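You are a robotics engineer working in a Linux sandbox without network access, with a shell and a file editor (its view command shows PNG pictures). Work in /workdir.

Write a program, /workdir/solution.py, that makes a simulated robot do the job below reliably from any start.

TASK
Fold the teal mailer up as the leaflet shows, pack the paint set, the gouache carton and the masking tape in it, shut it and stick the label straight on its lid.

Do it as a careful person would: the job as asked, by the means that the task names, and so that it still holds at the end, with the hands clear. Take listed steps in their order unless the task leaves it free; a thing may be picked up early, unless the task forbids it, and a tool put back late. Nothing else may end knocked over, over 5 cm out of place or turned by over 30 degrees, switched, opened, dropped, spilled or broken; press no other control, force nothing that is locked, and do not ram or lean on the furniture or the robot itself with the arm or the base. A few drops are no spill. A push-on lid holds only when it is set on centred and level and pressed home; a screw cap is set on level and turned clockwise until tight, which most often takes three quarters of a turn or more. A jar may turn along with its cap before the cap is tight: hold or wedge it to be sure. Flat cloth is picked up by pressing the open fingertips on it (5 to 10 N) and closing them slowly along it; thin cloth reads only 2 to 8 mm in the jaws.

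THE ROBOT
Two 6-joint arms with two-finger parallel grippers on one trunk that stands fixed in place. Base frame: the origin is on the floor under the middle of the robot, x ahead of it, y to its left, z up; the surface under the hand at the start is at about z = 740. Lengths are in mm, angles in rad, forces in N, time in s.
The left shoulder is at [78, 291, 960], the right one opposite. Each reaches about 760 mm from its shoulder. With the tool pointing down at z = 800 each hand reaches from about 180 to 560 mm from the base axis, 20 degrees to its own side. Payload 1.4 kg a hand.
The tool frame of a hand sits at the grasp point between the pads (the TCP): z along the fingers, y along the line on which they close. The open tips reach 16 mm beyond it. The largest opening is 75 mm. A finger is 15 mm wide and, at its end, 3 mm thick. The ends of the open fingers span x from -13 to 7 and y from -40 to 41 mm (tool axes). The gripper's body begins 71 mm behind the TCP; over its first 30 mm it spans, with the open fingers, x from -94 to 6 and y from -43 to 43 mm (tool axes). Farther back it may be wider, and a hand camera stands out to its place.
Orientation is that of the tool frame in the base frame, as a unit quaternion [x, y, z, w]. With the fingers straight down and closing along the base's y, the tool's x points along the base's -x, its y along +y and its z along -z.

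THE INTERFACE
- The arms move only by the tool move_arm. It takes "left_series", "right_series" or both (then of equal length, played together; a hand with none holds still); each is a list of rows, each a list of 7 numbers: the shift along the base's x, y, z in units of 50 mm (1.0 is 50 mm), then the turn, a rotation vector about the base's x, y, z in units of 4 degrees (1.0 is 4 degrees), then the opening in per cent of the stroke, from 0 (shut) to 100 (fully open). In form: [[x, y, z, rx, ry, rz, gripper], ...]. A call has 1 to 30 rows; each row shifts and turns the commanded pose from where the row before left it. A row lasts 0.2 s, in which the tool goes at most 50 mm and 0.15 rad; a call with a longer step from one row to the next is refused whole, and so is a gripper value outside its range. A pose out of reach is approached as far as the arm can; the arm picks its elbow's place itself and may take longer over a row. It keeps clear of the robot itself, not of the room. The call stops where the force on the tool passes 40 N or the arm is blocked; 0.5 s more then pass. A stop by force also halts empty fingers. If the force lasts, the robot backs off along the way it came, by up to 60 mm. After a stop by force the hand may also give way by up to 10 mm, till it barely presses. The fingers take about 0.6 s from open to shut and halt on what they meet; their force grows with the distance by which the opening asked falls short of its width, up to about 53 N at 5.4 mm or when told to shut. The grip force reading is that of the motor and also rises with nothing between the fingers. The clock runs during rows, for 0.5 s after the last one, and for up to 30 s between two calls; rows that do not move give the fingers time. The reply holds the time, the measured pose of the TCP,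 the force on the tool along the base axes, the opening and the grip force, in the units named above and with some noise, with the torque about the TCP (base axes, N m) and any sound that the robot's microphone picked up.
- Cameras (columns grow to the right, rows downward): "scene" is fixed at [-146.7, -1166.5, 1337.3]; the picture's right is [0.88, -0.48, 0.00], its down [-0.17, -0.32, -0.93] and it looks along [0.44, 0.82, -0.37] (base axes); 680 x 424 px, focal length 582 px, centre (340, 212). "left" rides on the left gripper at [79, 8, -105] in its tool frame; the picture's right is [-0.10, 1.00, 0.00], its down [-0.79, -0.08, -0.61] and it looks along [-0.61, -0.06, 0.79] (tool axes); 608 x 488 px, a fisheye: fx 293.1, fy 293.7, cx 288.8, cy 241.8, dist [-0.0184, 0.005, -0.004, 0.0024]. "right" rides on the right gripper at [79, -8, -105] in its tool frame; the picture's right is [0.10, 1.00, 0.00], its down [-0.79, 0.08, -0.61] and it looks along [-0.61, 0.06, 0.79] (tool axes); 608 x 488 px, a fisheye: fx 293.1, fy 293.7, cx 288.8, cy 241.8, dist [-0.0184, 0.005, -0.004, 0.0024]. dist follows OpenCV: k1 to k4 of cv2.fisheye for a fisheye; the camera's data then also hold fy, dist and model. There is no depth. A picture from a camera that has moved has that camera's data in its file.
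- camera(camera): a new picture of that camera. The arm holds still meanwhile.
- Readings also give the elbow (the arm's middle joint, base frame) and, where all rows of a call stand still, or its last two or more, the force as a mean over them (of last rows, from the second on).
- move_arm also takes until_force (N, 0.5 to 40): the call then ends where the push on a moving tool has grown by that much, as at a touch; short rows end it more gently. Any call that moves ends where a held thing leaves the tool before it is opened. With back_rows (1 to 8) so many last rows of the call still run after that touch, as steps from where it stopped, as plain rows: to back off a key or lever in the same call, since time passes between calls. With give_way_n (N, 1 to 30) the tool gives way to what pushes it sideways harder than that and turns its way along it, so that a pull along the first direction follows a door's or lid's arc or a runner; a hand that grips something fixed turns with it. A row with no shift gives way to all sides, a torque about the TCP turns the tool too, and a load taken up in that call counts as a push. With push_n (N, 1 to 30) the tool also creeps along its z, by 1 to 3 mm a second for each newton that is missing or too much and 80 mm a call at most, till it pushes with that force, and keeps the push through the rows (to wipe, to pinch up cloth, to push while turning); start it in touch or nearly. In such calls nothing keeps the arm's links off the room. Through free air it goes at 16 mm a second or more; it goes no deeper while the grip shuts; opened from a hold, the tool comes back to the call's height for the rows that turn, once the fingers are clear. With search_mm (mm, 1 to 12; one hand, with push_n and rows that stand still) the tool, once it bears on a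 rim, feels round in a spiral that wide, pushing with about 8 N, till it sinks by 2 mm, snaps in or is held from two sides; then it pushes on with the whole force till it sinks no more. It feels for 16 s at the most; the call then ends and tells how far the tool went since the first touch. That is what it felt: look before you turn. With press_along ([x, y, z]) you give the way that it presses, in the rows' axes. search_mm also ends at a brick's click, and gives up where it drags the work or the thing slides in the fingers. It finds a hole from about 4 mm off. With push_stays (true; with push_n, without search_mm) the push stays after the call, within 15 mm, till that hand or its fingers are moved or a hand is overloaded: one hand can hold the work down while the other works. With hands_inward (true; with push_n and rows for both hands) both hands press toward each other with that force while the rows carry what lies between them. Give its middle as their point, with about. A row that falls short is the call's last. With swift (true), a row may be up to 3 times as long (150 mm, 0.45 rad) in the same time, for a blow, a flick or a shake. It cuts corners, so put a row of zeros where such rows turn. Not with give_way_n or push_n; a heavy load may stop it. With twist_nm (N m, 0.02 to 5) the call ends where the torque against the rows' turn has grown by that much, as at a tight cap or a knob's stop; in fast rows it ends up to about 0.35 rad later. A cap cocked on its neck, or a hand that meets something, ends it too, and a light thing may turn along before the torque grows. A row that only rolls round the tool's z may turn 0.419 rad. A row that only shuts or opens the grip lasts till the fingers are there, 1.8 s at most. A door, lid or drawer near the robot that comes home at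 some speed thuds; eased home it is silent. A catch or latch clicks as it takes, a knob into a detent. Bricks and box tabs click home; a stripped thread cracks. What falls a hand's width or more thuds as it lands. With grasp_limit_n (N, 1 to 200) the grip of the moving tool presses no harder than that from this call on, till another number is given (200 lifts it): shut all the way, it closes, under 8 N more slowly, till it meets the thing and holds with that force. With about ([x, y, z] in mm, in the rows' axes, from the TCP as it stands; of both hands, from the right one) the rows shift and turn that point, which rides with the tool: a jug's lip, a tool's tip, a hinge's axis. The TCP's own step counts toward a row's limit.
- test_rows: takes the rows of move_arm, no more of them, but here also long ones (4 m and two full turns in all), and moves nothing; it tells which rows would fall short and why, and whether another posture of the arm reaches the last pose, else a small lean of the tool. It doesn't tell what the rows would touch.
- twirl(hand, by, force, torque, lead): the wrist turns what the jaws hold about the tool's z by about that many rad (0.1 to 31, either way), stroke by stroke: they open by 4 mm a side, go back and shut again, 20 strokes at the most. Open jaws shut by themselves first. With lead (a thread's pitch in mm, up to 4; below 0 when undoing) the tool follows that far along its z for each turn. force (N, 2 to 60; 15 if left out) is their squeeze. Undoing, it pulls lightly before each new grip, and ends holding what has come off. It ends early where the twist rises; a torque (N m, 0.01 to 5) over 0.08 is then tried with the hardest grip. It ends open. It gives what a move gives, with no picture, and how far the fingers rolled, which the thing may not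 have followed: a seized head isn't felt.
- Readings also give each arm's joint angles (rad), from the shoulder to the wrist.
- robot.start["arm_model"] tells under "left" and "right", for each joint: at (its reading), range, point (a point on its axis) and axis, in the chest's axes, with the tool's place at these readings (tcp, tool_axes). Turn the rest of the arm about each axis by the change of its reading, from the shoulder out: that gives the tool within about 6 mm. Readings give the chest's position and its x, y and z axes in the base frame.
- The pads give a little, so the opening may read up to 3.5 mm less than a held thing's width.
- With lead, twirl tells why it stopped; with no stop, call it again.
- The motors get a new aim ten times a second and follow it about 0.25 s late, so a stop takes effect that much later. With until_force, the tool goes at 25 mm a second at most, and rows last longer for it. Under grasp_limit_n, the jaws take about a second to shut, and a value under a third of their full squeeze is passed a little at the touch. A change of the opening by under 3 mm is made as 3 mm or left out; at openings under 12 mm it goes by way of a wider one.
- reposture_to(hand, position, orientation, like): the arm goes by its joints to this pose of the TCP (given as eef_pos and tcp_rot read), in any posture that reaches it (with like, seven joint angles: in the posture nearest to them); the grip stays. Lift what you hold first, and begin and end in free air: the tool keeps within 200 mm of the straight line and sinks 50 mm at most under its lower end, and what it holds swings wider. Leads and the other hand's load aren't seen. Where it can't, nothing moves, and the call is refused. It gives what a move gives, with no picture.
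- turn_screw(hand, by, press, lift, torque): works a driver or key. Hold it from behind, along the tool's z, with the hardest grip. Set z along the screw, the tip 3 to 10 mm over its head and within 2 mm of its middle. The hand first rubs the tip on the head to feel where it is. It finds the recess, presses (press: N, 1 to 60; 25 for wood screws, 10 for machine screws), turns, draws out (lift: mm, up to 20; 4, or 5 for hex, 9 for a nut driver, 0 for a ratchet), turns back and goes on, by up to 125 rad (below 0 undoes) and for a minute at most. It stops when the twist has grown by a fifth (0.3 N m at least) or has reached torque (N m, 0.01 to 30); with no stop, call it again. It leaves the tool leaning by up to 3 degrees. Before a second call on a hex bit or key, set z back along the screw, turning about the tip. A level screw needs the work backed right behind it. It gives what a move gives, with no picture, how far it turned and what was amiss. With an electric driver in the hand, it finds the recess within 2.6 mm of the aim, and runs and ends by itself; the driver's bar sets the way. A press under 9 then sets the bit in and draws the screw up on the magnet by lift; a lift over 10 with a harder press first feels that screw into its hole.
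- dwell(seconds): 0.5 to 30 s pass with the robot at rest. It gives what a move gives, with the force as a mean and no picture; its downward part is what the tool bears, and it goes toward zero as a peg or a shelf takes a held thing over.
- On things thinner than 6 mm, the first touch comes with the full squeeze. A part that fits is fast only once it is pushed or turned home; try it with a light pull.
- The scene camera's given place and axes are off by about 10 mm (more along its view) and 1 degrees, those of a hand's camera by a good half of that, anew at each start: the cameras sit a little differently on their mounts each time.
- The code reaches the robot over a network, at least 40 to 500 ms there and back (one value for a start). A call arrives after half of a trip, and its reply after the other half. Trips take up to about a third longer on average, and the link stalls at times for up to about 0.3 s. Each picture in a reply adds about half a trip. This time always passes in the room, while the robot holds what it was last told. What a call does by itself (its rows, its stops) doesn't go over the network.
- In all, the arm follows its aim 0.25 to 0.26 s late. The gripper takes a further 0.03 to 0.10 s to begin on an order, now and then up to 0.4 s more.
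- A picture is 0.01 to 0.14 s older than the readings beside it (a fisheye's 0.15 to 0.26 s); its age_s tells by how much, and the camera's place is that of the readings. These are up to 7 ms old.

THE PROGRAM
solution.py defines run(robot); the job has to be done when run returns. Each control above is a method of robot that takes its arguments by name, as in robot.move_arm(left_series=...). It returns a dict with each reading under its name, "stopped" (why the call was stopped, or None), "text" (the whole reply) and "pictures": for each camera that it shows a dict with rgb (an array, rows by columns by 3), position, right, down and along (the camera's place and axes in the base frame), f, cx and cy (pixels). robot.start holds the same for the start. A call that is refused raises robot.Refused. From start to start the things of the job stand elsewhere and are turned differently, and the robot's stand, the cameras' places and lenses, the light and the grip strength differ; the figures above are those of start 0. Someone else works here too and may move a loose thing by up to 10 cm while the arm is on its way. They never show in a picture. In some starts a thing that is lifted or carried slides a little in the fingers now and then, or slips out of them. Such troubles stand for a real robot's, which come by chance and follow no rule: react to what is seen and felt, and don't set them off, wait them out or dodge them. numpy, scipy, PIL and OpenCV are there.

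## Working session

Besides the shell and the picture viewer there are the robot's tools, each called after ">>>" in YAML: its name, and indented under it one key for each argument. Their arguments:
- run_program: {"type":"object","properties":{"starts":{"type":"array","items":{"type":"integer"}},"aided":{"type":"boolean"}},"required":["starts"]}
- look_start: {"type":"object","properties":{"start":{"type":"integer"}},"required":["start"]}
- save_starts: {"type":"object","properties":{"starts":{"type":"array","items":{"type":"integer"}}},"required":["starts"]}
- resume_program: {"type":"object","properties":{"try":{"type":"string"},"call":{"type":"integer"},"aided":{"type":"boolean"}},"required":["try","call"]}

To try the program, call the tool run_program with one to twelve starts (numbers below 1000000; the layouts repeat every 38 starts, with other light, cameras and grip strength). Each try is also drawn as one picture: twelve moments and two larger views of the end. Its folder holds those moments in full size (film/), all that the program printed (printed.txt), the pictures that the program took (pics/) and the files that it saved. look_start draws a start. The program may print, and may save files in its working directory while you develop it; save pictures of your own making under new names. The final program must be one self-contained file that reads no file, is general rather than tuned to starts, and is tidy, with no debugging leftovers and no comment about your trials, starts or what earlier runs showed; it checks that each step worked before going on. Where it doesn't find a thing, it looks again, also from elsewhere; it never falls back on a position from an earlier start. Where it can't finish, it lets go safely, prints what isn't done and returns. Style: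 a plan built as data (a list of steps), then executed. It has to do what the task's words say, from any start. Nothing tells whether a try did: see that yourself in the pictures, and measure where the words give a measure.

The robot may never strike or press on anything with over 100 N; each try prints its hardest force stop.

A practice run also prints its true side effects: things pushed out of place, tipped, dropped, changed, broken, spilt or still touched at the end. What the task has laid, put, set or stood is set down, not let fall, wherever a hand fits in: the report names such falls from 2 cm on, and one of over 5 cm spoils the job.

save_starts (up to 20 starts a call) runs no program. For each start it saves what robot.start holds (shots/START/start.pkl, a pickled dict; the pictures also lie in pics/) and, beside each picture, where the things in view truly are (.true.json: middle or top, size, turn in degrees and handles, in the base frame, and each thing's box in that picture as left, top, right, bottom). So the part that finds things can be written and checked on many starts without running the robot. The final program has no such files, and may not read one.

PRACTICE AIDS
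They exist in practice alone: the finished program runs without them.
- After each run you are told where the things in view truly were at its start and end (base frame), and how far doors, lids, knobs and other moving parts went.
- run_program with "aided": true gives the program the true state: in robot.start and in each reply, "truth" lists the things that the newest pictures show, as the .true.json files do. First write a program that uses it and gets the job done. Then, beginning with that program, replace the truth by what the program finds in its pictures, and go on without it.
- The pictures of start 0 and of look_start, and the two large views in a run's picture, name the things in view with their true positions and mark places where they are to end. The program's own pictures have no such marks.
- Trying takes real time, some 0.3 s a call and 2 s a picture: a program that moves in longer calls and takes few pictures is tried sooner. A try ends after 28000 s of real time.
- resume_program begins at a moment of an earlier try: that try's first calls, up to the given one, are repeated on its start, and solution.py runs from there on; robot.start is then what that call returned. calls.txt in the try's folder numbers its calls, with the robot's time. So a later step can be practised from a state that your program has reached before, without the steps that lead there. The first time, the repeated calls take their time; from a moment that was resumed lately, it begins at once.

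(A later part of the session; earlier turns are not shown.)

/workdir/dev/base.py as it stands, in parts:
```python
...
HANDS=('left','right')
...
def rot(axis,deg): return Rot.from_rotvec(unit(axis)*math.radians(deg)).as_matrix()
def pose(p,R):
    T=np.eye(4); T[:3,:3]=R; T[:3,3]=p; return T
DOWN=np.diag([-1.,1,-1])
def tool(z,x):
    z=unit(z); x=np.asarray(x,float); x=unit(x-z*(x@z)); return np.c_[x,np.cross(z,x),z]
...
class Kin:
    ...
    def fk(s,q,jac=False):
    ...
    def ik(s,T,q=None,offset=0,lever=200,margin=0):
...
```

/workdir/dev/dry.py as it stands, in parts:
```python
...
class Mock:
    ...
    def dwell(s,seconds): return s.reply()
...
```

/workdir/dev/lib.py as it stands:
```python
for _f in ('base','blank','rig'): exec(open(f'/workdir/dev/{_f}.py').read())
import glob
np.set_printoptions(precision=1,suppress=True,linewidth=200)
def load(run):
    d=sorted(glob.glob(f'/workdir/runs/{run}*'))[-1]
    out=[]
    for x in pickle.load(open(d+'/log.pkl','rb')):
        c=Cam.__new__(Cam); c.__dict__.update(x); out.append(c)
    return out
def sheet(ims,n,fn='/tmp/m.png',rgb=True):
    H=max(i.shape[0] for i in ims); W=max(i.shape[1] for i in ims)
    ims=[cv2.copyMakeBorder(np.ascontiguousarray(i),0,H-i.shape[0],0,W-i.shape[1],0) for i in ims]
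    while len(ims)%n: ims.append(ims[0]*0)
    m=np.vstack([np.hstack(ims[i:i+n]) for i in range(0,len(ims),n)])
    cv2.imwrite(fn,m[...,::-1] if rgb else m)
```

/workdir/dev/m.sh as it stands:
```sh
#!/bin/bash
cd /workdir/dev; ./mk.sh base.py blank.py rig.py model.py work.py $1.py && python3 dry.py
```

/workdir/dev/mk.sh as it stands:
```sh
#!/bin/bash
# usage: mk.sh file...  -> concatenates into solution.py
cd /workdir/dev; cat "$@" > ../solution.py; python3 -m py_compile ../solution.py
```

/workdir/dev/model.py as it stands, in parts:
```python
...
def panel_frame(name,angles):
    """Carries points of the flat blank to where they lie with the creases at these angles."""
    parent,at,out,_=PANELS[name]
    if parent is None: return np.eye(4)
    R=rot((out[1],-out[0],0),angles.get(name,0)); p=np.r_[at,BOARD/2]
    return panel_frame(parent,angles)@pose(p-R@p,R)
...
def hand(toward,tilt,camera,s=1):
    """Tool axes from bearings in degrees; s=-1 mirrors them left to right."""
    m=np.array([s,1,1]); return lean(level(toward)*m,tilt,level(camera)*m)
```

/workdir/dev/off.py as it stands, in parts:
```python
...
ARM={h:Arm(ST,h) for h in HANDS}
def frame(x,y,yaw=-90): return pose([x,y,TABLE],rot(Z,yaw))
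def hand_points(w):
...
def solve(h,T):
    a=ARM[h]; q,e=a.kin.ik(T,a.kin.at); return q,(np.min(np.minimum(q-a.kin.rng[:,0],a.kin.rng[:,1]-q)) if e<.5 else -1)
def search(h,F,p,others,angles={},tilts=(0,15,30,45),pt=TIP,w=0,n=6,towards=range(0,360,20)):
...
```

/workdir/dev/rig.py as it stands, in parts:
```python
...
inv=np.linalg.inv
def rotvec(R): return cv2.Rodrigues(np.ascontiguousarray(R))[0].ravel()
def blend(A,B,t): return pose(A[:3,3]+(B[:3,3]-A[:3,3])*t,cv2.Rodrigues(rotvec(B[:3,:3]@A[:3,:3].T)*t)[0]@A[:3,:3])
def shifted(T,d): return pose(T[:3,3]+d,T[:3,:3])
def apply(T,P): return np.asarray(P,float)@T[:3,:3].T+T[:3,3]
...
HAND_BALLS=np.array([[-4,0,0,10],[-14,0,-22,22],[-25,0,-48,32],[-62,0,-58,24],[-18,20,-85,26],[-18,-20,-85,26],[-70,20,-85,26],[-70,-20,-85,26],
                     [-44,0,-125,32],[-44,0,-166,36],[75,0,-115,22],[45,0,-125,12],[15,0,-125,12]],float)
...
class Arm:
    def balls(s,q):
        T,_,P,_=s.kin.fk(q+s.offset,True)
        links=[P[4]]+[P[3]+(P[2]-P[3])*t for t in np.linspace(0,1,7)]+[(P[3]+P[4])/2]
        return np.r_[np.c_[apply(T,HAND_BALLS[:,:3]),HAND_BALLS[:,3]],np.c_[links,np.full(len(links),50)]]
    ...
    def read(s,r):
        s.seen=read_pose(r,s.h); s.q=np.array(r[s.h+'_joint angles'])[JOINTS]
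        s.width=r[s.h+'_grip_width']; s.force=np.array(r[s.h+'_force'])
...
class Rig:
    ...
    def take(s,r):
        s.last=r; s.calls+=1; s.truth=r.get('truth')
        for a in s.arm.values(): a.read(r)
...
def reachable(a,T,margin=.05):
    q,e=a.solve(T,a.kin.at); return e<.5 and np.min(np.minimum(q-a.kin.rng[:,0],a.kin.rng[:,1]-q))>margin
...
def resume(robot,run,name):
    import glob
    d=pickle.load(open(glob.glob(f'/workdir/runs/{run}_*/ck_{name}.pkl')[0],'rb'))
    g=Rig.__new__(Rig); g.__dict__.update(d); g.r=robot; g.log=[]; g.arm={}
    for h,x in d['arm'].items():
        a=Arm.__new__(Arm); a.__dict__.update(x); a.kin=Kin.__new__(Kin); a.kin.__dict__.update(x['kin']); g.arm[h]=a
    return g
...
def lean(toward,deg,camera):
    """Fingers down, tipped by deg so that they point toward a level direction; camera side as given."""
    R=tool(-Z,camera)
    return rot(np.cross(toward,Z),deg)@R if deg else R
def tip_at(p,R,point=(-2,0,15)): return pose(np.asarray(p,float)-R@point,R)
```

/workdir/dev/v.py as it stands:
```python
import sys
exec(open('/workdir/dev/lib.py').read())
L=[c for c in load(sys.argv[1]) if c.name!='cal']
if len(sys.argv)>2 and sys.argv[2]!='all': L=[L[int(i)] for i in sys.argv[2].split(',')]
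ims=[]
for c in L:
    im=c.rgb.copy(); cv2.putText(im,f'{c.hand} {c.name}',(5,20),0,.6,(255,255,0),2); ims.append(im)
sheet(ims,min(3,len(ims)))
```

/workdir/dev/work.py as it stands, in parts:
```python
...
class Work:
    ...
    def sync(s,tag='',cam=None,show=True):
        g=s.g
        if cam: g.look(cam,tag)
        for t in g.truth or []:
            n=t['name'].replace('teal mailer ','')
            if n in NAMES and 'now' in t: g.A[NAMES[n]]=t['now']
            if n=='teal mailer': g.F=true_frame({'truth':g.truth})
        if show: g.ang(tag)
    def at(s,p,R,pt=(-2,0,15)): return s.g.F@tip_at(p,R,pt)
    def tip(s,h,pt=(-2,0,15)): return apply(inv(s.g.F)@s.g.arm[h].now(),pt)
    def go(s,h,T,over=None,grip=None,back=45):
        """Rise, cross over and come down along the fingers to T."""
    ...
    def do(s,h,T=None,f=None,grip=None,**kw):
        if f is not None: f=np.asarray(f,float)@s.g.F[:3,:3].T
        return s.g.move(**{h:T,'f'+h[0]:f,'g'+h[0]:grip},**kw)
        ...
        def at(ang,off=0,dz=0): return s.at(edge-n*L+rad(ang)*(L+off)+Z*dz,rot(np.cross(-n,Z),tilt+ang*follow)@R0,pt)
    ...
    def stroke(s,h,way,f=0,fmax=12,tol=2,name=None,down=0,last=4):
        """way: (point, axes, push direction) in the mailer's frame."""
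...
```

```bash
cd /workdir/dev; python3 v.py 035 2>&1 | tail -1; ls ../runs/035*/pics ../runs/035*/film; tail -32 ../runs/035*/calls.txt | cut -c1-150 | head -30
```

```text
FileNotFoundError: [Errno 2] No such file or directory: '/workdir/runs/035_start13/log.pkl'
../runs/035_start13/film:
00_82s.png
01_87s.png
02_87s.png
03_94s.png
04_99s.png
05_105s.png
06_105s.png
07_110s.png
08_117s.png
09_125s.png
10_125s.png
11_128s.png

../runs/035_start13/pics:
075_left.json
075_left.png
102_right.json
102_right.png
112_right.json
112_right.png
55 90.9 s camera
56 93.6 s move_arm
57 95.1 s move_arm
58 96.5 s move_arm
59 97.8 s move_arm
60 98.9 s move_arm
61 100.0 s move_arm
62 101.0 s move_arm
63 101.9 s move_arm
64 102.8 s move_arm
65 103.7 s move_arm
66 104.7 s move_arm
67 105.6 s move_arm
68 106.5 s move_arm
69 107.4 s move_arm
70 108.3 s move_arm
71 109.3 s move_arm
72 110.3 s move_arm
73 111.8 s move_arm
74 116.0 s move_arm
75 117.5 s move_arm
76 118.6 s move_arm
77 118.8 s camera
78 120.1 s move_arm
79 121.2 s move_arm
80 122.3 s move_arm
81 123.5 s move_arm
82 124.6 s move_arm
83 125.7 s move_arm
84 126.8 s move_arm
```

View /workdir/runs/035_start13/film.png

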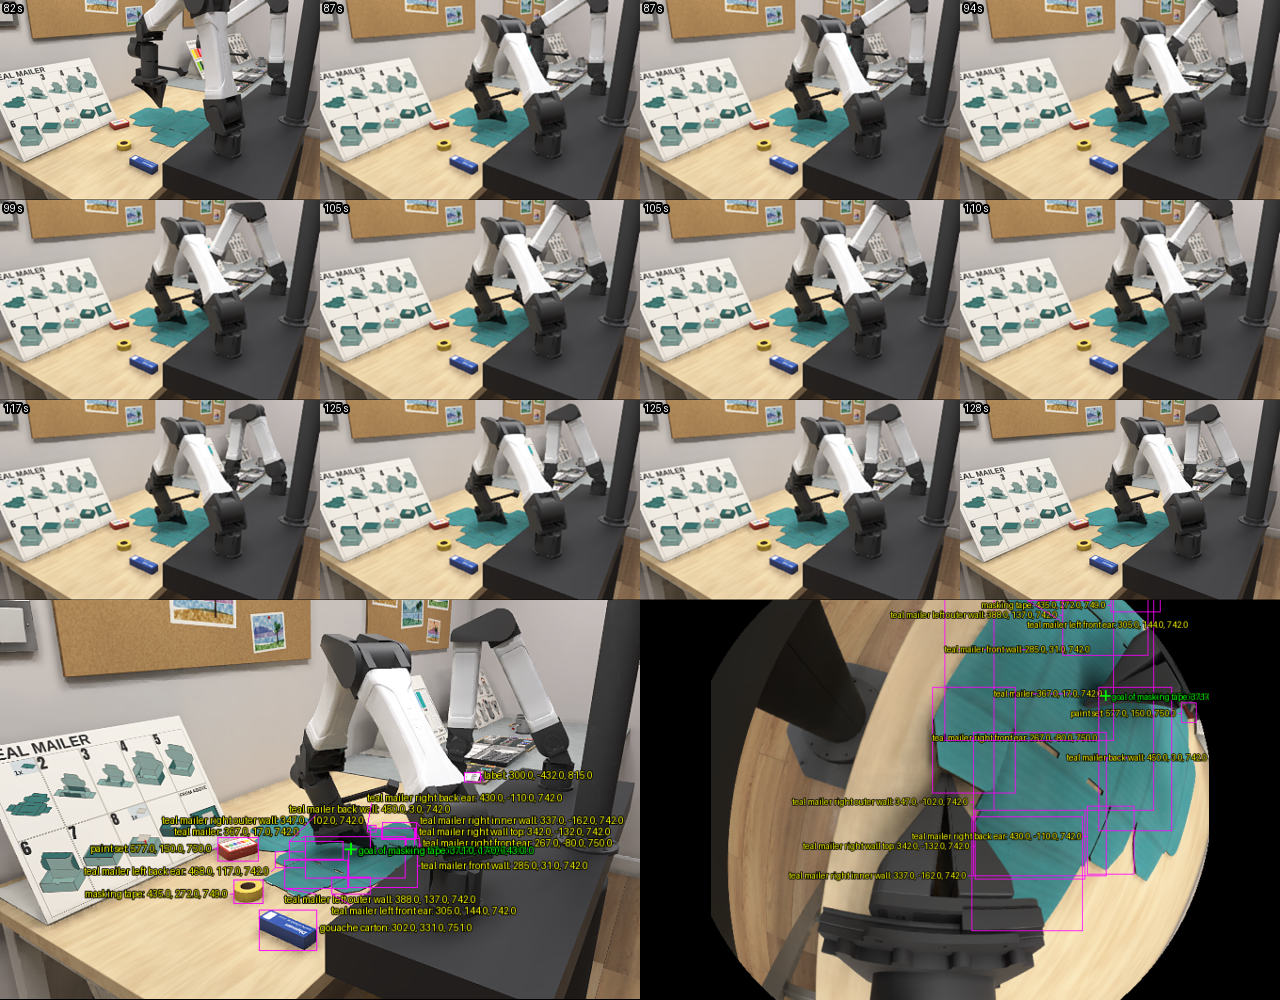

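```bash
cd /workdir/dev; python3 - <<'E'
exec(open('/workdir/dev/off.py').read())
F=frame(348,-31,-89)
for R in (hand(180,33,195),hand(180,33,180),hand(180,45,270),hand(180,45,0)):
  T=F@tip_at([145,-95,2],R); q,m=solve('right',T); _,J,P,A=ARM['right'].kin.fk(q,True)
  H=hand_points(0); W=apply(T,H); k=np.argsort(np.where(H[:,2]<0,W[:,2],1e9))[:2]
  print(q.round(2).tolist(),P.round().tolist(),H[k],W[k],np.linalg.svd(np.linalg.inv(J.T)[:3])[1]*1000)
a=cv2.imread('/workdir/runs/035_start13/pics/102_right.png'); b=cv2.imread('/workdir/runs/035_start13/film/08_117s.png')
b=cv2.resize(b,None,fx=488/b.shape[0],fy=488/b.shape[0]); cv2.imwrite('/tmp/m.png',np.hstack([a,b]))
E
```

```text
[-0.05, 0.51, 2.62, 0.05, 1.0, 1.23] [[60.0, -300.0, 919.0], [80.0, -301.0, 960.0], [209.0, -307.0, 1190.0], [272.0, -310.0, 946.0], [308.0, -312.0, 870.0], [268.0, -291.0, 842.0]] [[-20.9  -5.2  -1. ]
 [-20.9   0.   -1. ]] [[ 255.9 -202.8  744.7]
 [ 260.9 -201.6  745.4]] [9.2 6.6 4.7]
[-0.06, 0.5, 2.66, 0.03, 1.0, 1.48] [[60.0, -300.0, 919.0], [80.0, -301.0, 960.0], [207.0, -308.0, 1191.0], [261.0, -312.0, 945.0], [297.0, -314.0, 869.0], [257.0, -292.0, 842.0]] [[-20.9   0.   -1. ]
 [-20.9   5.2  -1. ]] [[ 256.  -202.2  745.1]
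 [ 261.2 -202.1  745.1]] [9.7 6.9 4.7]
[-0.02, 0.57, 2.49, 0.13, 0.79, -0.05] [[60.0, -300.0, 919.0], [80.0, -300.0, 960.0], [221.0, -303.0, 1183.0], [303.0, -305.0, 944.0], [339.0, -306.0, 869.0], [299.0, -280.0, 845.0]] [[-20.9  -5.2  -1. ]
 [ -8.   -5.2  -1. ]] [[ 274.8 -192.3  749.6]
 [ 261.8 -192.5  749.6]] [9.6 5.8 4.5]
[0.12, 0.33, 2.7, 0.01, 0.79, -1.43] [[60.0, -300.0, 919.0], [80.0, -298.0, 960.0], [164.0, -287.0, 1210.0], [250.0, -277.0, 973.0], [296.0, -271.0, 904.0], [257.0, -251.0, 875.0]] [[ 5.   5.2 -1. ]
 [ 5.   0.  -1. ]] [[ 250.6 -194.   748.4]
 [ 255.8 -193.9  748.4]] [11.5  7.3  4.5]
```

View /tmp/m.png

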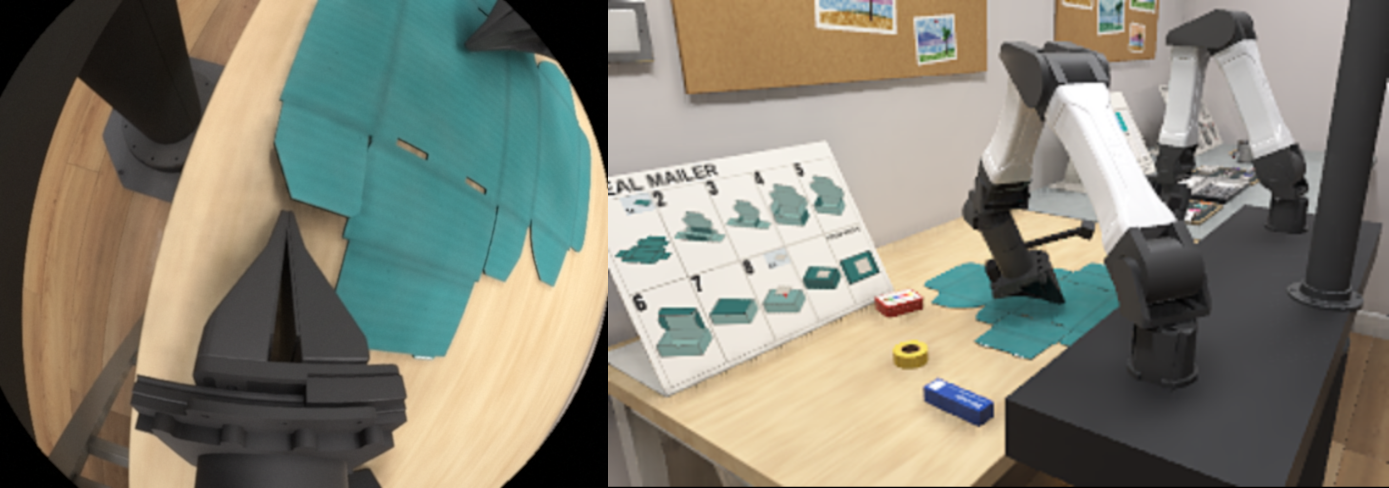

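```bash
cd /workdir/dev; cat > e18.py <<'E'
def run(robot):
    g=resume(robot,'035','ear'); w=Work(g); g.stops=-5
    for R in (hand(180,33,195),hand(180,45,270)):
        w.go('right',w.at([152,-95,30],R),50,0)
        for z in (25,20,16,12,9,6,3,0,-3):
            ok=w.do('right',w.at([152,-95,z],R),hold=1); print(z,w.tip('right'),g.arm['right'].force,g.last['right_ft_torque'])
            if not ok: break
E
./m.sh e18
```

```text
dry ok 31
```

>>> resume_program:
  try: "035_start13"
  call: 73
  aided: true

```text
start 13: the program ran to its end; ended at 134 s after 14 calls; force stops 0; side effects: pc mailer is still touched; picture: runs/036_start13/film.png
truly, at the start (base frame, mm): teal mailer middle [388.0, -89.0, 741.0], turned -87.0 degrees; paint set middle [575.0, 148.0, 750.0], turned 70.0 degrees; teal mailer inside top [392.0, -88.0, 743.0], turned -87.0 degrees; gouache carton middle [302.0, 331.0, 751.0], turned -3.0 degrees; masking tape middle [435.0, 272.0, 749.0], turned -115.0 degrees; label middle [300.0, -432.0, 815.0], turned -77.0 degrees; teal mailer right outer wall middle [394.0, -209.0, 741.0], turned to -0.0 degrees (shut 90.0, open 0.0); teal mailer right front ear middle [311.0, -208.0, 741.0], turned to -0.0 degrees (shut 90.0, open 0.0); teal mailer right wall top middle [396.0, -240.0, 741.0], turned to 0.0 degrees (shut 90.0, open 0.0); teal mailer front wall middle [304.0, -93.0, 741.0], turned to 0.0 degrees (shut 90.0, open 0.0); teal mailer right inner wall middle [398.0, -271.0, 741.0], turned to 0.0 degrees (shut 90.0, open 0.0); teal mailer right back ear middle [476.0, -199.0, 741.0], turned to 0.0 degrees (shut 90.0, open 0.0); teal mailer back wall middle [472.0, -84.0, 741.0], turned to -0.0 degrees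 (shut 90.0, open 0.0); teal mailer left front ear middle [299.0, 22.0, 741.0], turned to -0.0 degrees (shut 90.0, open 0.0); teal mailer left outer wall middle [381.0, 32.0, 741.0], turned to -0.0 degrees (shut 90.0, open 0.0); teal mailer right lid wing middle [561.0, -181.0, 741.0], turned to 0.0 degrees (shut 90.0, open 0.0)
truly, at the end (base frame, mm): teal mailer middle [348.0, -31.0, 741.0], turned -89.0 degrees; paint set middle [575.0, 148.0, 750.0], turned 70.0 degrees; teal mailer inside top [352.0, -31.0, 743.0], turned -89.0 degrees; gouache carton middle [302.0, 331.0, 751.0], turned -3.0 degrees; masking tape middle [435.0, 272.0, 749.0], turned -115.0 degrees; label middle [300.0, -432.0, 815.0], turned -77.0 degrees; teal mailer right front ear middle [268.0, -147.0, 749.0], turned to 18.4 degrees (shut 90.0, open 0.0); teal mailer back wall middle [432.0, -29.0, 742.0], turned to 0.0 degrees (shut 90.0, open 0.0); teal mailer front wall middle [264.0, -33.0, 741.0], turned to 0.0 degrees (shut 90.0, open 0.0); teal mailer left outer wall middle [345.0, 90.0, 742.0], turned to 0.0 degrees (shut 90.0, open 0.0); teal mailer right inner wall middle [353.0, -213.0, 742.0], turned to -0.0 degrees (shut 90.0, open 0.0); teal mailer right wall top middle [352.0, -183.0, 742.0], turned to -0.0 degrees (shut 90.0, open 0.0); teal mailer right outer wall middle [351.0, -152.0, 742.0], turned to 0.0 degrees (shut 90.0, open 0.0); teal mailer left back ear middle [428.0, 86.0, 742.0], turned to 0.0 degrees (shut 90.0, open 0.0); teal mailer left front ear middle [263.0, 81.0, 742.0], turned to 0.0 degrees (shut 90.0, open 0.0); teal mailer left wall top middle [344.0, 121.0, 742.0], turned to 0.0 degrees (shut 90.0, open 0.0)
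truly, parts that move: teal mailer right outer wall turns from 90 (shut) to 0 (open) degrees: -0 at the start, -0 to -0 on the way, 0 at the end; teal mailer right front ear turns from 90 (shut) to 0 (open) degrees: -0 at the start, -0 to 45.6 on the way, 18.4 at the end; teal mailer right wall top turns from 90 (shut) to 0 (open) degrees: 0 at the start, 0 to 0 on the way, -0 at the end; teal mailer front wall turns from 90 (shut) to 0 (open) degrees: 0 at the start, 0 to 0.1 on the way, 0 at the end; teal mailer right inner wall turns from 90 (shut) to 0 (open) degrees: 0 at the start, 0 to 0 on the way, -0 at the end; teal mailer right back ear turns from 90 (shut) to 0 (open) degrees: 0 at the start, 0 to 0 on the way, 0 at the end; teal mailer back wall turns from 90 (shut) to 0 (open) degrees: -0 at the start, -0 to -0 on the way, 0 at the end; teal mailer left front ear turns from 90 (shut) to 0 (open) degrees: -0 at the start, -0 to -0 on the way, 0 at the end
25 [152.3 -96.2  25.1] [ 0.7 -1.   0.5] [-0.02, 0.03, 0.01]
20 [152.3 -96.4  20.5] [ 0.3 -0.5  0. ] [-0.03, 0.05, 0.02]
16 [152.1 -96.1  16.4] [-0.7  0.1  0.4] [-0.04, 0.0, 0.01]
12 [151.7 -96.4  12.6] [-0.9  0.1  0. ] [-0.02, 0.04, -0.02]
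9 [152.  -97.1   9.4] [-0.2  0.9  0.6] [-0.02, 0.07, 0.03]
6 [152.  -97.3   5.8] [-0.4  0.3  0.9] [-0.06, 0.01, 0.0]
3 [151.6 -97.2   3.1] [-0.5  0.   0.4] [0.0, 0.02, 0.02]
0 [151.6 -96.9   2.7] [-2.1 -1.3  4.3] [-0.07, -0.02, 0.0]
-3 [151.5 -96.6   2.4] [-2.2 -3.7  7.4] [-0.12, 0.03, 0.03]
STOP 132.7 None ["right hand out of reach, approached as far as the arm can: row 3 (row 3: the arm would meet the robot's body; short by 15.0 mm and 0.0 rad)"]
STOP 133.6 None ["right hand out of reach, approached as far as the arm can: row 1 (row 1: the arm would meet the robot's body; short by 22.0 mm and 0.0 rad)"]
25 [164.2 -95.4  41.8] [ 0.1 -0.5  1. ] [0.03, 0.0, 0.03]
```

```bash
cd /workdir/dev; cat > e18.py <<'E'
def run(robot):
    g=resume(robot,'035','ear'); w=Work(g); g.stops=-5
    name=('front ear',1); R=hand(180,25,200)
    def pt(th,r=38):
        P=panel_frame(name,{name:th}); return apply(P,[90+r,-80,-6]),R,P[:3,2]
    w.go('right',w.at([152,-80,8],R),50,0); w.do('right',w.at([137,-80,8],R),step=10); w.sync('in')
    for top,wait in ((45,0),(45,10),(70,0),(90,0),(90,20),(115,0),(140,0)):
        now=g.A[name]
        w.stroke('right',[pt(t) for t in np.linspace(now+5,top,3)],f=1.5,fmax=6,name=name,last=2)
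        if wait: robot.dwell(seconds=wait); g.calls+=1
        w.sync('top')
        w.do('right',[w.at(*pt(t)[:2]) for t in np.linspace(top,max(now-8,10),4)],hold=2); w.sync('free')
    g.take(robot.dwell(seconds=20)); w.sync('later')
E
./m.sh e18
```

```text
dry ok 40
```

>>> resume_program:
  try: "035_start13"
  call: 73
  aided: true

```text
start 13: the program ran to its end; ended at 207 s after 36 calls; force stops 0; side effects: pc mailer is still touched; picture: runs/037_start13/film.png
truly, at the start (base frame, mm): teal mailer middle [388.0, -89.0, 741.0], turned -87.0 degrees; paint set middle [575.0, 148.0, 750.0], turned 70.0 degrees; teal mailer inside top [392.0, -88.0, 743.0], turned -87.0 degrees; gouache carton middle [302.0, 331.0, 751.0], turned -3.0 degrees; masking tape middle [435.0, 272.0, 749.0], turned -115.0 degrees; label middle [300.0, -432.0, 815.0], turned -77.0 degrees; teal mailer right outer wall middle [394.0, -209.0, 741.0], turned to -0.0 degrees (shut 90.0, open 0.0); teal mailer right front ear middle [311.0, -208.0, 741.0], turned to -0.0 degrees (shut 90.0, open 0.0); teal mailer right wall top middle [396.0, -240.0, 741.0], turned to 0.0 degrees (shut 90.0, open 0.0); teal mailer front wall middle [304.0, -93.0, 741.0], turned to 0.0 degrees (shut 90.0, open 0.0); teal mailer right inner wall middle [398.0, -271.0, 741.0], turned to 0.0 degrees (shut 90.0, open 0.0); teal mailer right back ear middle [476.0, -199.0, 741.0], turned to 0.0 degrees (shut 90.0, open 0.0); teal mailer back wall middle [472.0, -84.0, 741.0], turned to -0.0 degrees (shut 90.0, open 0.0); teal mailer left front ear middle [299.0, 22.0, 741.0], turned to -0.0 degrees (shut 90.0, open 0.0); teal mailer left outer wall middle [381.0, 32.0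, 741.0], turned to -0.0 degrees (shut 90.0, open 0.0); teal mailer right lid wing middle [561.0, -181.0, 741.0], turned to 0.0 degrees (shut 90.0, open 0.0)
truly, at the end (base frame, mm): teal mailer middle [351.0, -27.0, 741.0], turned -90.0 degrees; paint set middle [575.0, 148.0, 750.0], turned 70.0 degrees; teal mailer inside top [355.0, -27.0, 743.0], turned -90.0 degrees; gouache carton middle [302.0, 331.0, 751.0], turned -3.0 degrees; masking tape middle [435.0, 272.0, 749.0], turned -115.0 degrees; label middle [300.0, -432.0, 815.0], turned -77.0 degrees; teal mailer right front ear middle [268.0, -126.0, 764.0], turned to 66.7 degrees (shut 90.0, open 0.0); teal mailer back wall middle [435.0, -27.0, 741.0], turned to 0.0 degrees (shut 90.0, open 0.0); teal mailer right outer wall middle [350.0, -148.0, 742.0], turned to 0.1 degrees (shut 90.0, open 0.0); teal mailer right wall top middle [350.0, -179.0, 742.0], turned to -0.0 degrees (shut 90.0, open 0.0); teal mailer front wall middle [267.0, -27.0, 742.0], turned to 0.3 degrees (shut 90.0, open 0.0); teal mailer right inner wall middle [350.0, -209.0, 742.0], turned to -0.0 degrees (shut 90.0, open 0.0); teal mailer left outer wall middle [351.0, 94.0, 742.0], turned to 0.0 degrees (shut 90.0, open 0.0); teal mailer left back ear middle [434.0, 87.0, 742.0], turned to 0.0 degrees (shut 90.0, open 0.0); teal mailer left front ear middle [268.0, 88.0, 742.0], turned to 0.0 degrees (shut 90.0, open 0.0); teal mailer left wall top middle [351.0, 125.0, 742.0], turned to -0.0 degrees (shut 90.0, open 0.0)
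truly, parts that move: teal mailer right outer wall turns from 90 (shut) to 0 (open) degrees: -0 at the start, -0 to 0.1 on the way, 0.1 at the end; teal mailer right front ear turns from 90 (shut) to 0 (open) degrees: -0 at the start, -0 to 131.4 on the way, 66.7 at the end; teal mailer right wall top turns from 90 (shut) to 0 (open) degrees: 0 at the start, 0 to 0 on the way, -0 at the end; teal mailer front wall turns from 90 (shut) to 0 (open) degrees: 0 at the start, 0 to 0.6 on the way, 0.3 at the end; teal mailer right inner wall turns from 90 (shut) to 0 (open) degrees: 0 at the start, 0 to 0 on the way, -0 at the end; teal mailer right back ear turns from 90 (shut) to 0 (open) degrees: 0 at the start, 0 to 0 on the way, 0 at the end; teal mailer back wall turns from 90 (shut) to 0 (open) degrees: -0 at the start, -0 to -0 on the way, 0 at the end; teal mailer left front ear turns from 90 (shut) to 0 (open) degrees: -0 at the start, -0 to -0 on the way, 0 at the end
in 118.4 @[348, -31, 741] -89 t0 rfe=17
1.5 [-14.   2.   5.] a=15; 6.0 [-4.  2. -4.] a=25; 5.0 [ 9.  3. -9.] a=51; 0.7 [ 4. -0. -2.] a=50; 0.0 [ 2. -0. -1.] a=48; 
top 123.4 @[351, -27, 741] -90 t0 fw=1 rfe=48
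free 125.3 @[351, -27, 741] -90 t0 rfe=33
1.5 [ 3. -1. -3.] a=51; 0.2 [-1. -1. -0.] a=49; 0.3 [-0. -1. -0.] a=52; 
top 128.2 @[351, -27, 741] -90 t0 rfe=52
free 140.8 @[351, -27, 741] -90 t0 rfe=38
1.5 [ 4.  1. -2.] a=54; 0.5 [-0.  0.  1.] a=58; 0.7 [-0. -0.  1.] a=68; 
top 143.6 @[351, -27, 741] -90 t0 fw=1 rfe=68
free 145.5 @[351, -27, 741] -90 t0 rfe=42
1.5 [ 4. -1. -4.] a=58; 0.2 [-1. -0.  0.] a=66; 0.5 [-1. -0.  0.] a=86; 
top 148.3 @[351, -27, 741] -90 t0 rfe=86
free 150.2 @[351, -27, 741] -90 t0 rfe=45
1.5 [ 4. -1. -4.] a=60; 0.4 [ 0. -1. -0.] a=69; 0.2 [-1. -1. -0.] a=85; 
top 153.0 @[351, -27, 741] -90 t0 rfe=85
free 175.6 @[351, -27, 741] -90 t0 rfe=49
1.5 [ 5. -1. -5.] a=64; 0.1 [-2. -1.  1.] a=80; 1.1 [1. 1. 1.] a=111; 
top 178.8 @[351, -27, 741] -90 t0 rfe=111
free 180.7 @[351, -27, 741] -90 t0 rfe=56
1.5 [ 5. -2. -5.] a=70; 0.0 [-1.  0.  1.] a=96; 0.9 [-2.  1.  1.] a=131; 
top 183.9 @[351, -27, 741] -90 t0 rfe=131
free 185.8 @[351, -27, 741] -90 t0 rfe=67
later 206.6 @[351, -27, 741] -90 t0 rfe=67
```

```bash
cd /workdir/dev; python3 - <<'E'
exec(open('/workdir/dev/off.py').read())
class R: pass
g=resume(None,'034','front')
l,r=g.arm['left'],g.arm['right']
F=g.F
ql=l.q; qc=l.kin.ik(l.sent,l.q)[0]
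print(ql.round(2).tolist(),qc.round(2).tolist(),r.q.round(2).tolist())
for q in (ql,qc): print(apply(inv(F),l.kin.fk(q,True)[2]).round().tolist())
print(apply(inv(F),r.kin.fk(r.q,True)[2]).round().tolist(), (inv(F)@r.now()).round(2))
for q in (ql,qc):
    A,B=l.balls(q),r.balls(r.q); D=np.linalg.norm(A[:,None,:3]-B[None,:,:3],axis=2)-A[:,None,3]-B[None,:,3]
    print(D.min(),np.unravel_index(D.argmin(),D.shape),D[13:,13:].min())
E
```

```text
[0.6, 1.02, 1.38, 0.78, 1.1, 1.29] [0.62, 1.17, 1.46, 0.8, 1.37, 1.27] [0.9, 0.2, 1.98, 0.89, 1.69, -0.48]
[[-342.0, -277.0, 179.0], [-330.0, -261.0, 220.0], [-197.0, -79.0, 358.0], [-73.0, 90.0, 218.0], [-51.0, 120.0, 142.0], [-62.0, 77.0, 113.0]]
[[-342.0, -277.0, 179.0], [-330.0, -261.0, 220.0], [-182.0, -68.0, 323.0], [-78.0, 69.0, 138.0], [-68.0, 83.0, 56.0], [-91.0, 41.0, 34.0]]
[[258.0, -298.0, 179.0], [243.0, -285.0, 220.0], [203.0, -251.0, 479.0], [24.0, -97.0, 388.0], [-10.0, -68.0, 317.0], [21.0, -89.0, 279.0]] [[  1.   -0.3   0.   66.7]
 [ -0.3  -1.    0.1 -85.4]
 [ -0.   -0.1  -1.  146.8]
 [  0.    0.    0.    1. ]]
41.37285867231401 (np.int64(10), np.int64(3)) 53.232360893170664
60.01437714475969 (np.int64(18), np.int64(13)) 60.01437714475969
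```

```bash
cd /workdir; ls runs/017*; sed -n '/^def run/,$p' runs/017*/solution.py; head -c 600 runs/017*/printed.txt
```

```text
calls.txt
film
film.png
pics
printed.txt
self.pkl
solution.py
def run(robot):
    st=robot.start; rng=np.random.default_rng(0)
    A={h:Arm(st,h) for h in HANDS}
    def row(a,b): return [*map(float,(b[:3,3]-a[:3,3])/50),*map(float,np.degrees(rotvec(b[:3,:3]@a[:3,:3].T))/4),0.]
    out=[]; t0=time.time()
    while len(out)<260:
        c=np.array([rng.uniform(280,480),rng.uniform(-60,60),800]); T={}; ok=True
        for h in HANDS:
            a=A[h]; az=rng.uniform(-100,100)-90*a.side
            R=lean(rot(Z,az)@X,rng.uniform(0,55),rot(Z,rng.uniform(-180,180))@X)
            T[h]=pose(c+[rng.uniform(-60,60),0,rng.uniform(-30,60)],R)
            ok&=all(reachable(a,shifted(T[h],[0,a.side*d,0]),.05) for d in (190,0))
        if not ok: continue
        rows={}
        way={h:[blend(A[h].seen,shifted(T[h],[0,A[h].side*190,0]),0)] for h in HANDS}
        for h in HANDS:
            a=A[h]; w=[a.seen,pose([300,a.side*280,950],a.seen[:3,:3]),blend(pose([300,a.side*280,950],a.seen[:3,:3]),shifted(T[h],[0,a.side*190,0]),.5)]+[shifted(T[h],[0,a.side*d,0]) for d in np.linspace(190,0,20)]
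            rows[h+'_series']=[row(x,y) for x,y in zip(w,w[1:])]; way[h]=w[1:]
        try: r=robot.test_rows(**rows)
        except robot.Refused as e: print(e); out.append(None); continue
        out.append((way,r['text']))
        if len(out)<3: print(r['text'][:900]); print({k:v for k,v in r.items() if k!='text'}.keys())
    pickle.dump((out,{k:v for k,v in st.items()}),open('self.pkl','wb'))
every row is in reach
dict_keys(['stopped', 'every row is in reach', 'pictures'])
every row is in reach
dict_keys(['stopped', 'every row is in reach', 'pictures'])
```

```bash
cd /workdir/dev; cat > /tmp/a.py <<'E'
exec(open('/workdir/dev/off.py').read())
import re
out,st=pickle.load(open('/workdir/runs/017_start13/self.pkl' if os.path.exists('/workdir/runs/017_start13/self.pkl') else glob.glob('/workdir/runs/017*/self.pkl')[0],'rb'))
A={h:Arm(st,h) for h in HANDS}
n=0; rows=[]
for o in out:
    if o is None: continue
    way,text=o
    if 'other arm' in text and n<2: print(text[:400]); n+=1
    m=re.search(r'[Rr]ow (\d+)[^;]*?other arm',text)
    if 'every row' in text: k=len(way['left'])-1; free=True
    elif m: k=int(m.group(1))-1; free=False
    else: continue
    if k<3: continue
    def G(k):
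        B=[A[h].balls(A[h].kin.ik(way[h][k],A[h].kin.at)[0]) for h in HANDS]
        D=np.linalg.norm(B[0][:,None,:3]-B[1][None,:,:3],axis=2)-B[0][:,None,3]-B[1][None,:,3]
        return D
    D=G(k); rows.append((free,D.min(),D[13:,13:].min(),min(D[10,:].min(),D[:,10].min()),min(D[:8,13:].min(),D[13:,:8].min()),D[:8,:8].min()))
rows=np.array(rows)
print(len(rows),rows[:,0].sum())
for f in (1,0):
    print(f,np.percentile(rows[rows[:,0]==f][:,1:],[0,5,25,50,75,95,100],axis=0).round())
E
sed -i '1a import os,glob' /tmp/a.py; python3 /tmp/a.py
```

```text
left hand would fall short: row 16, 17, 18 (row 16: the arm would meet the other arm; short by 8.0 mm and 0.0 rad; no clear posture reaches the last pose from here; it does with the tool turned by [-0.227, 0.0, -0.14] rad about the base axes)
right hand would fall short: row 17, 18 (row 17: the arm would meet the other arm; short by 10.0 mm and 0.0 rad; another posture of the arm reaches the last 
left hand would fall short: row 22 (row 22: the arm would meet the other arm; short by 5.0 mm and 0.0 rad; another posture of the arm reaches the last pose)
251 163.0
1 [[-96. -96. -41. -65. -52.]
 [-76. -76. -29. -32. -43.]
 [-42. -32. -11.  -2. -31.]
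 [-23.  12.  10.  24. -12.]
 [ -6.  54.  39.  52.   7.]
 [ 18. 105.  80.  90.  46.]
 [ 35. 143. 120. 110.  72.]]
0 [[-93. -93. -54. -18. -51.]
 [-35. -30. -28. -12. -33.]
 [-24. -10. -10.   4. -16.]
 [-16.   2.  39.  17.   8.]
 [ -3.  16.  86.  35.  21.]
 [  7.  61. 157.  55.  46.]
 [ 20. 112. 173.  85.  72.]]
```

```bash
cd /workdir/dev; cat > e19.py <<'E'
def run(robot):
    g=resume(robot,'028','start'); w=Work(g); rng=np.random.default_rng(0); g.stops=-20
    L,A=g.arm['left'],g.arm['right']
    def row(a,b): return [*map(float,(b[:3,3]-a[:3,3])/50),*map(float,np.degrees(rotvec(b[:3,:3]@a[:3,:3].T))/4),0.]
    def rnd(h,c):
        az=rng.uniform(-100,100)-90*g.arm[h].side
        return pose(c,lean(rot(Z,az)@X,rng.uniform(0,50),rot(Z,rng.uniform(-180,180))@X))
    w.go('right',pose([330,-380,930],DOWN),150,0,back=0); out=[]
    for i in range(16):
        while True:
            T=rnd('left',np.array([rng.uniform(330,450),rng.uniform(-40,40),850]))
            if reachable(L,T,.2): break
        w.go('left',T,110,0,back=0); n=0
        while n<30:
            U=rnd('right',T[:3,3]+[rng.uniform(-90,90),10,rng.uniform(-30,110)])
            if not all(reachable(A,shifted(U,[0,-d,0]),.1) for d in (230,0)): continue
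            far=shifted(U,[0,-230,0]); way=[A.sent,blend(A.sent,far,.5)]+[shifted(U,[0,-d,0]) for d in np.linspace(230,0,29)]
            n+=1
            try: r=robot.test_rows(right_series=[row(x,y) for x,y in zip(way,way[1:])])
            except robot.Refused as e: continue
            out.append((L.q.copy(),way[1:],r['text']))
    pickle.dump(out,open('self.pkl','wb'))
E
./mk.sh base.py blank.py rig.py model.py work.py e19.py
```

```text
(no output)
```

>>> resume_program:
  try: "028_start13"
  call: 50
  aided: true

```text
start 13: the program ran to its end; ended at 269 s after 514 calls; force stops 0; side effects: none; picture: runs/038_start13/film.png
truly, at the start (base frame, mm): teal mailer middle [388.0, -89.0, 741.0], turned -87.0 degrees; paint set middle [575.0, 148.0, 750.0], turned 70.0 degrees; teal mailer inside top [392.0, -88.0, 743.0], turned -87.0 degrees; gouache carton middle [302.0, 331.0, 751.0], turned -3.0 degrees; masking tape middle [435.0, 272.0, 749.0], turned -115.0 degrees; label middle [300.0, -432.0, 815.0], turned -77.0 degrees; teal mailer right outer wall middle [394.0, -209.0, 741.0], turned to -0.0 degrees (shut 90.0, open 0.0); teal mailer right front ear middle [311.0, -208.0, 741.0], turned to -0.0 degrees (shut 90.0, open 0.0); teal mailer right wall top middle [396.0, -240.0, 741.0], turned to 0.0 degrees (shut 90.0, open 0.0); teal mailer front wall middle [304.0, -93.0, 741.0], turned to 0.0 degrees (shut 90.0, open 0.0); teal mailer right inner wall middle [398.0, -271.0, 741.0], turned to 0.0 degrees (shut 90.0, open 0.0); teal mailer right back ear middle [476.0, -199.0, 741.0], turned to 0.0 degrees (shut 90.0, open 0.0); teal mailer back wall middle [472.0, -84.0, 741.0], turned to -0.0 degrees (shut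 90.0, open 0.0); teal mailer left front ear middle [299.0, 22.0, 741.0], turned to -0.0 degrees (shut 90.0, open 0.0); teal mailer left outer wall middle [381.0, 32.0, 741.0], turned to -0.0 degrees (shut 90.0, open 0.0); teal mailer right lid wing middle [561.0, -181.0, 741.0], turned to 0.0 degrees (shut 90.0, open 0.0)
truly, at the end (base frame, mm): teal mailer middle [348.0, -31.0, 742.0], turned -89.0 degrees; paint set middle [575.0, 148.0, 750.0], turned 70.0 degrees; teal mailer inside top [352.0, -31.0, 743.0], turned -89.0 degrees; gouache carton middle [302.0, 331.0, 751.0], turned -3.0 degrees; masking tape middle [435.0, 272.0, 749.0], turned -115.0 degrees; label middle [300.0, -432.0, 815.0], turned -77.0 degrees; teal mailer back wall middle [432.0, -29.0, 742.0], turned to -0.0 degrees (shut 90.0, open 0.0); teal mailer lid middle [515.0, -27.0, 741.0], turned to 0.0 degrees (shut 90.0, open 0.0); teal mailer left back ear middle [428.0, 86.0, 742.0], turned to 0.0 degrees (shut 90.0, open 0.0); label feeder middle [349.0, -421.0, 777.0], turned -77.0 degrees; teal mailer right back ear middle [434.0, -144.0, 742.0], turned to 0.0 degrees (shut 90.0, open 0.0); teal mailer left lid wing middle [513.0, 75.0, 742.0], turned to 0.0 degrees (shut 90.0, open 0.0); teal mailer right lid wing middle [518.0, -129.0, 742.0], turned to 0.0 degrees (shut 90.0, open 0.0); teal mailer left outer wall middle [345.0, 90.0, 742.0], turned to 0.0 degrees (shut 90.0, open 0.0); teal mailer right outer wall middle [351.0, -152.0, 742.0], turned to 0.0 degrees (shut 90.0, open 0.0); teal mailer tuck flap middle [593.0, -25.0, 741.0], turned to -0.0 degrees (shut 90.0, open 0.0)
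truly, parts that move: teal mailer right outer wall turns from 90 (shut) to 0 (open) degrees: -0 at the start, -0 to -0 on the way, 0 at the end; teal mailer right front ear turns from 90 (shut) to 0 (open) degrees: -0 at the start, -0 to -0 on the way, 0 at the end; teal mailer right wall top turns from 90 (shut) to 0 (open) degrees: 0 at the start, 0 to 0 on the way, 0 at the end; teal mailer front wall turns from 90 (shut) to 0 (open) degrees: 0 at the start, 0 to 0.1 on the way, 0.1 at the end; teal mailer right inner wall turns from 90 (shut) to 0 (open) degrees: 0 at the start, 0 to 0 on the way, 0 at the end; teal mailer right back ear turns from 90 (shut) to 0 (open) degrees: 0 at the start, 0 to 0 on the way, 0 at the end; teal mailer back wall turns from 90 (shut) to 0 (open) degrees: -0 at the start, -0 to -0 on the way, -0 at the end; teal mailer left front ear turns from 90 (shut) to 0 (open) degrees: -0 at the start, -0 to -0 on the way, 0 at the end
```

```bash
cd /workdir/dev; cat > /tmp/a.py <<'E'
exec(open('/workdir/dev/off.py').read())
import re,glob
out=pickle.load(open(glob.glob('/workdir/runs/038*/self.pkl')[0],'rb'))
data=[]; other=0
def frames(h,q):
    T,_,P,A=ARM[h].kin.fk(q,True); return T,P,A
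for ql,way,text in out:
    m=re.search(r'\(row (\d+): the arm would meet the other arm; short by ([\d.]+) mm',text)
    if 'every row' in text: k=len(way)-1; free=True; back=0
    elif m: k=int(m.group(1))-1; free=False; back=float(m.group(2))
    else: other+=1; continue
    if k<3: other+=1; continue
    qr=ARM['right'].kin.ik(shifted(way[k],[0,-min(back,8),0]),ARM['right'].kin.at)[0]
    data.append((free,frames('left',ql),frames('right',qr),ql,qr))
print(len(data),other,sum(d[0] for d in data)); pickle.dump(data,open('/tmp/self.pkl','wb'))
rows=[];idx=[]
for free,_,_,ql,qr in data:
    B=[ARM['left'].balls(ql),ARM['right'].balls(qr)]
    D=np.linalg.norm(B[0][:,None,:3]-B[1][None,:,:3],axis=2)-B[0][:,None,3]-B[1][None,:,3]
    rows.append((free,D.min(),D[13:,13:].min(),min(D[10,:].min(),D[:,10].min()),min(D[:8,13:].min(),D[13:,:8].min()),D[:8,:8].min(),D[:3,:3].min()))
    if not free: idx.append((round(D.min()),*map(int,np.unravel_index(D.argmin(),D.shape))))
rows=np.array(rows)
for f in (1,0): print(f,np.percentile(rows[rows[:,0]==f][:,1:],[0,5,25,50,75,95,100],axis=0).round())
print(sorted(idx)[-25:]); print(sorted(idx)[:15])
E
python3 /tmp/a.py
```

```text
480 0 112
1 [[-47. -25. -46. -17. -47. -45.]
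 [-39.  -5. -27.  -5. -37. -22.]
 [-25.  13. -16.  16. -16.  -7.]
 [-15.  27.  20.  32.  -0.  16.]
 [  0.  52.  66.  51.  24.  43.]
 [ 30.  90. 104.  79.  50.  64.]
 [ 74. 109. 143. 144.  74.  78.]]
0 [[-43. -31. -42. -25. -43. -38.]
 [-34. -11. -26. -16. -32. -15.]
 [-21.  -3. -10.  -3. -11.   9.]
 [-12.   5.  36.  13.   4.  31.]
 [ -4.  20.  81.  27.  20.  53.]
 [  6.  55. 132.  53.  41.  79.]
 [ 17. 118. 161.  96.  80. 119.]]
[(5, 13, 13), (5, 13, 13), (5, 13, 13), (5, 21, 13), (6, 12, 3), (6, 13, 10), (6, 13, 13), (6, 13, 13), (6, 13, 13), (6, 13, 13), (6, 14, 13), (7, 5, 3), (7, 21, 3), (10, 6, 13), (10, 13, 6), (10, 13, 6), (10, 13, 7), (10, 13, 14), (11, 7, 13), (11, 13, 6), (12, 13, 10), (13, 7, 13), (13, 21, 10), (14, 14, 13), (17, 13, 6)]
[(-43, 7, 2), (-42, 7, 10), (-40, 3, 6), (-40, 3, 6), (-40, 7, 2), (-39, 2, 3), (-38, 3, 6), (-38, 5, 6), (-37, 3, 1), (-37, 4, 10), (-37, 13, 10), (-35, 2, 3), (-35, 2, 3), (-35, 3, 6), (-35, 6, 1)]
```

```bash
cd /workdir/dev; cat > /tmp/b.py <<'E'
exec(open('/workdir/dev/off.py').read())
from scipy.optimize import minimize
data=pickle.load(open('/tmp/self.pkl','rb'))
def fr(T,P,A):
    f=lambda o,z,x: pose(o,tool(z,x))
    return np.array([T,f(P[4],A[5],A[4]),f(P[3],A[4],A[3]),f(P[3],P[2]-P[3],A[3])])
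FL=np.array([fr(*d[1]) for d in data]); FR=np.array([fr(*d[2]) for d in data]); free=np.array([d[0] for d in data])
print(apply(inv(FL[0,1]),FL[0,0,:3,3]),apply(inv(FL[0,2]),FL[0,1,:3,3]),apply(inv(FL[0,0]),FL[0,1,:3,3]))
def fit(init,seed=0,its=1500):
    link=np.array([i[0] for i in init]); x=np.array([i[1:] for i in init],float); x0=x.copy(); m=np.zeros_like(x); v=m.copy()
    for it in range(its):
        tau=max(.7,6*(1-it/its*1.3))
        L=np.einsum('nkij,kj->nki',FL[:,link,:3,:3],x[:,:3])+FL[:,link,:3,3]; R=np.einsum('nkij,kj->nki',FR[:,link,:3,:3],x[:,:3])+FR[:,link,:3,3]
        d=L[:,:,None]-R[:,None]; n=np.linalg.norm(d,axis=3); D=n-x[:,3][:,None]-x[:,3][None]
        mn=D.min((1,2)); w=np.exp(-(D-mn[:,None,None])/tau); w/=w.sum((1,2),keepdims=True)
        r=np.where(free,np.minimum(mn,0),mn); gr=np.clip(r/4,-1,1)[:,None,None]*w
        u=d/n[...,None]*gr[...,None]
        G=np.c_[np.einsum('nki,nkij->kj',u.sum(2),FL[:,link,:3,:3])-np.einsum('nki,nkij->kj',u.sum(1),FR[:,link,:3,:3]),-gr.sum((0,2))-gr.sum((0,1))]+.01*(x-x0)
        m=.9*m+.1*G; v=.99*v+.01*G*G; x-=.5*(1-it/its)*m/(np.sqrt(v)+.05)
    print(np.c_[link,x].round().astype(int).tolist()); print(np.percentile(r[~free],[0,2,10,50,90,98,100]),np.percentile(r[free],[0,2,10]))
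    return link,x
init=[(0,*b) for b in HAND_BALLS]+[(1,0,0,0,50),(2,0,0,0,50),(2,0,0,40,40),(2,0,0,-40,40)]+[(3,0,0,z,45) for z in (0,45,90,135,180,225)]
fit(init)
E
python3 /tmp/b.py
```

```text
[ -82.5   -9.4 -166.3] [  0.  -74.   39.5] [ -82.6   -8.4 -166.3]Traceback (most recent call last):
  File "/tmp/b.py", line 23, in <module>
    fit(init)
    ~~~^^^^^^
  File "/tmp/b.py", line 13, in fit
    L=np.einsum('nkij,kj->nki',FL[:,link,:3,:3],x[:,:3])+FL[:,link,:3,3]; R=np.einsum('nkij,kj->nki',FR[:,link,:3,:3],x[:,:3])+FR[:,link,:3,3]
      ~~~~~~~~~~~~~~~~~~~~~~~~~~~~~~~~~~~~~~~~~~~~~~~~~~^~~~~~~~~~~~~~~~
ValueError: operands could not be broadcast together with shapes (480,23,3) (23,480,3) 
```

```bash
cd /workdir/dev; sed -i 's/FL\[:,link,:3,:3\]/FL[:,link][...,:3,:3]/g; s/FR\[:,link,:3,:3\]/FR[:,link][...,:3,:3]/g; s/FL\[:,link,:3,3\]/FL[:,link][...,:3,3]/g; s/FR\[:,link,:3,3\]/FR[:,link][...,:3,3]/g' /tmp/b.py; sed -i 's/(2,0,0,40,40),(2,0,0,-40,40)/(2,0,-74,39,40),(2,0,-74,0,40),(1,0,0,30,30),(1,-40,0,0,30)/' /tmp/b.py; python3 /tmp/b.py
```

```text
[ -82.5   -9.4 -166.3] [  0.  -74.   39.5] [ -82.6   -8.4 -166.3]
[[0, -11, -26, -5, 7], [0, -5, 27, -36, 9], [0, -32, 46, -63, -1], [0, -46, -28, -71, 4], [0, -26, 27, -112, 6], [0, -10, -21, -86, 4], [0, -79, 27, -68, 14], [0, -85, -30, -73, 8], [0, -45, 3, -145, 26], [0, -48, -8, -162, 34], [0, 95, -1, -122, 5], [0, 49, -10, -117, 5], [0, -5, -2, -137, 1], [1, -30, 1, 17, 25], [2, 1, 4, -8, 48], [2, 0, -91, 69, 30], [2, -2, -73, -10, 34], [1, 29, -4, 4, 34], [1, -36, 15, -7, 20], [3, -6, 7, -6, 46], [3, 2, 18, 40, 35], [3, 0, -7, 95, 37], [3, -2, -14, 128, 32], [3, 0, -12, 187, 31], [3, 0, 0, 225, 45]]
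[-9.3 -5.9 -3.3 -0.1  3.4  7.  20.3] [-4.1 -2.6 -0.6]
```

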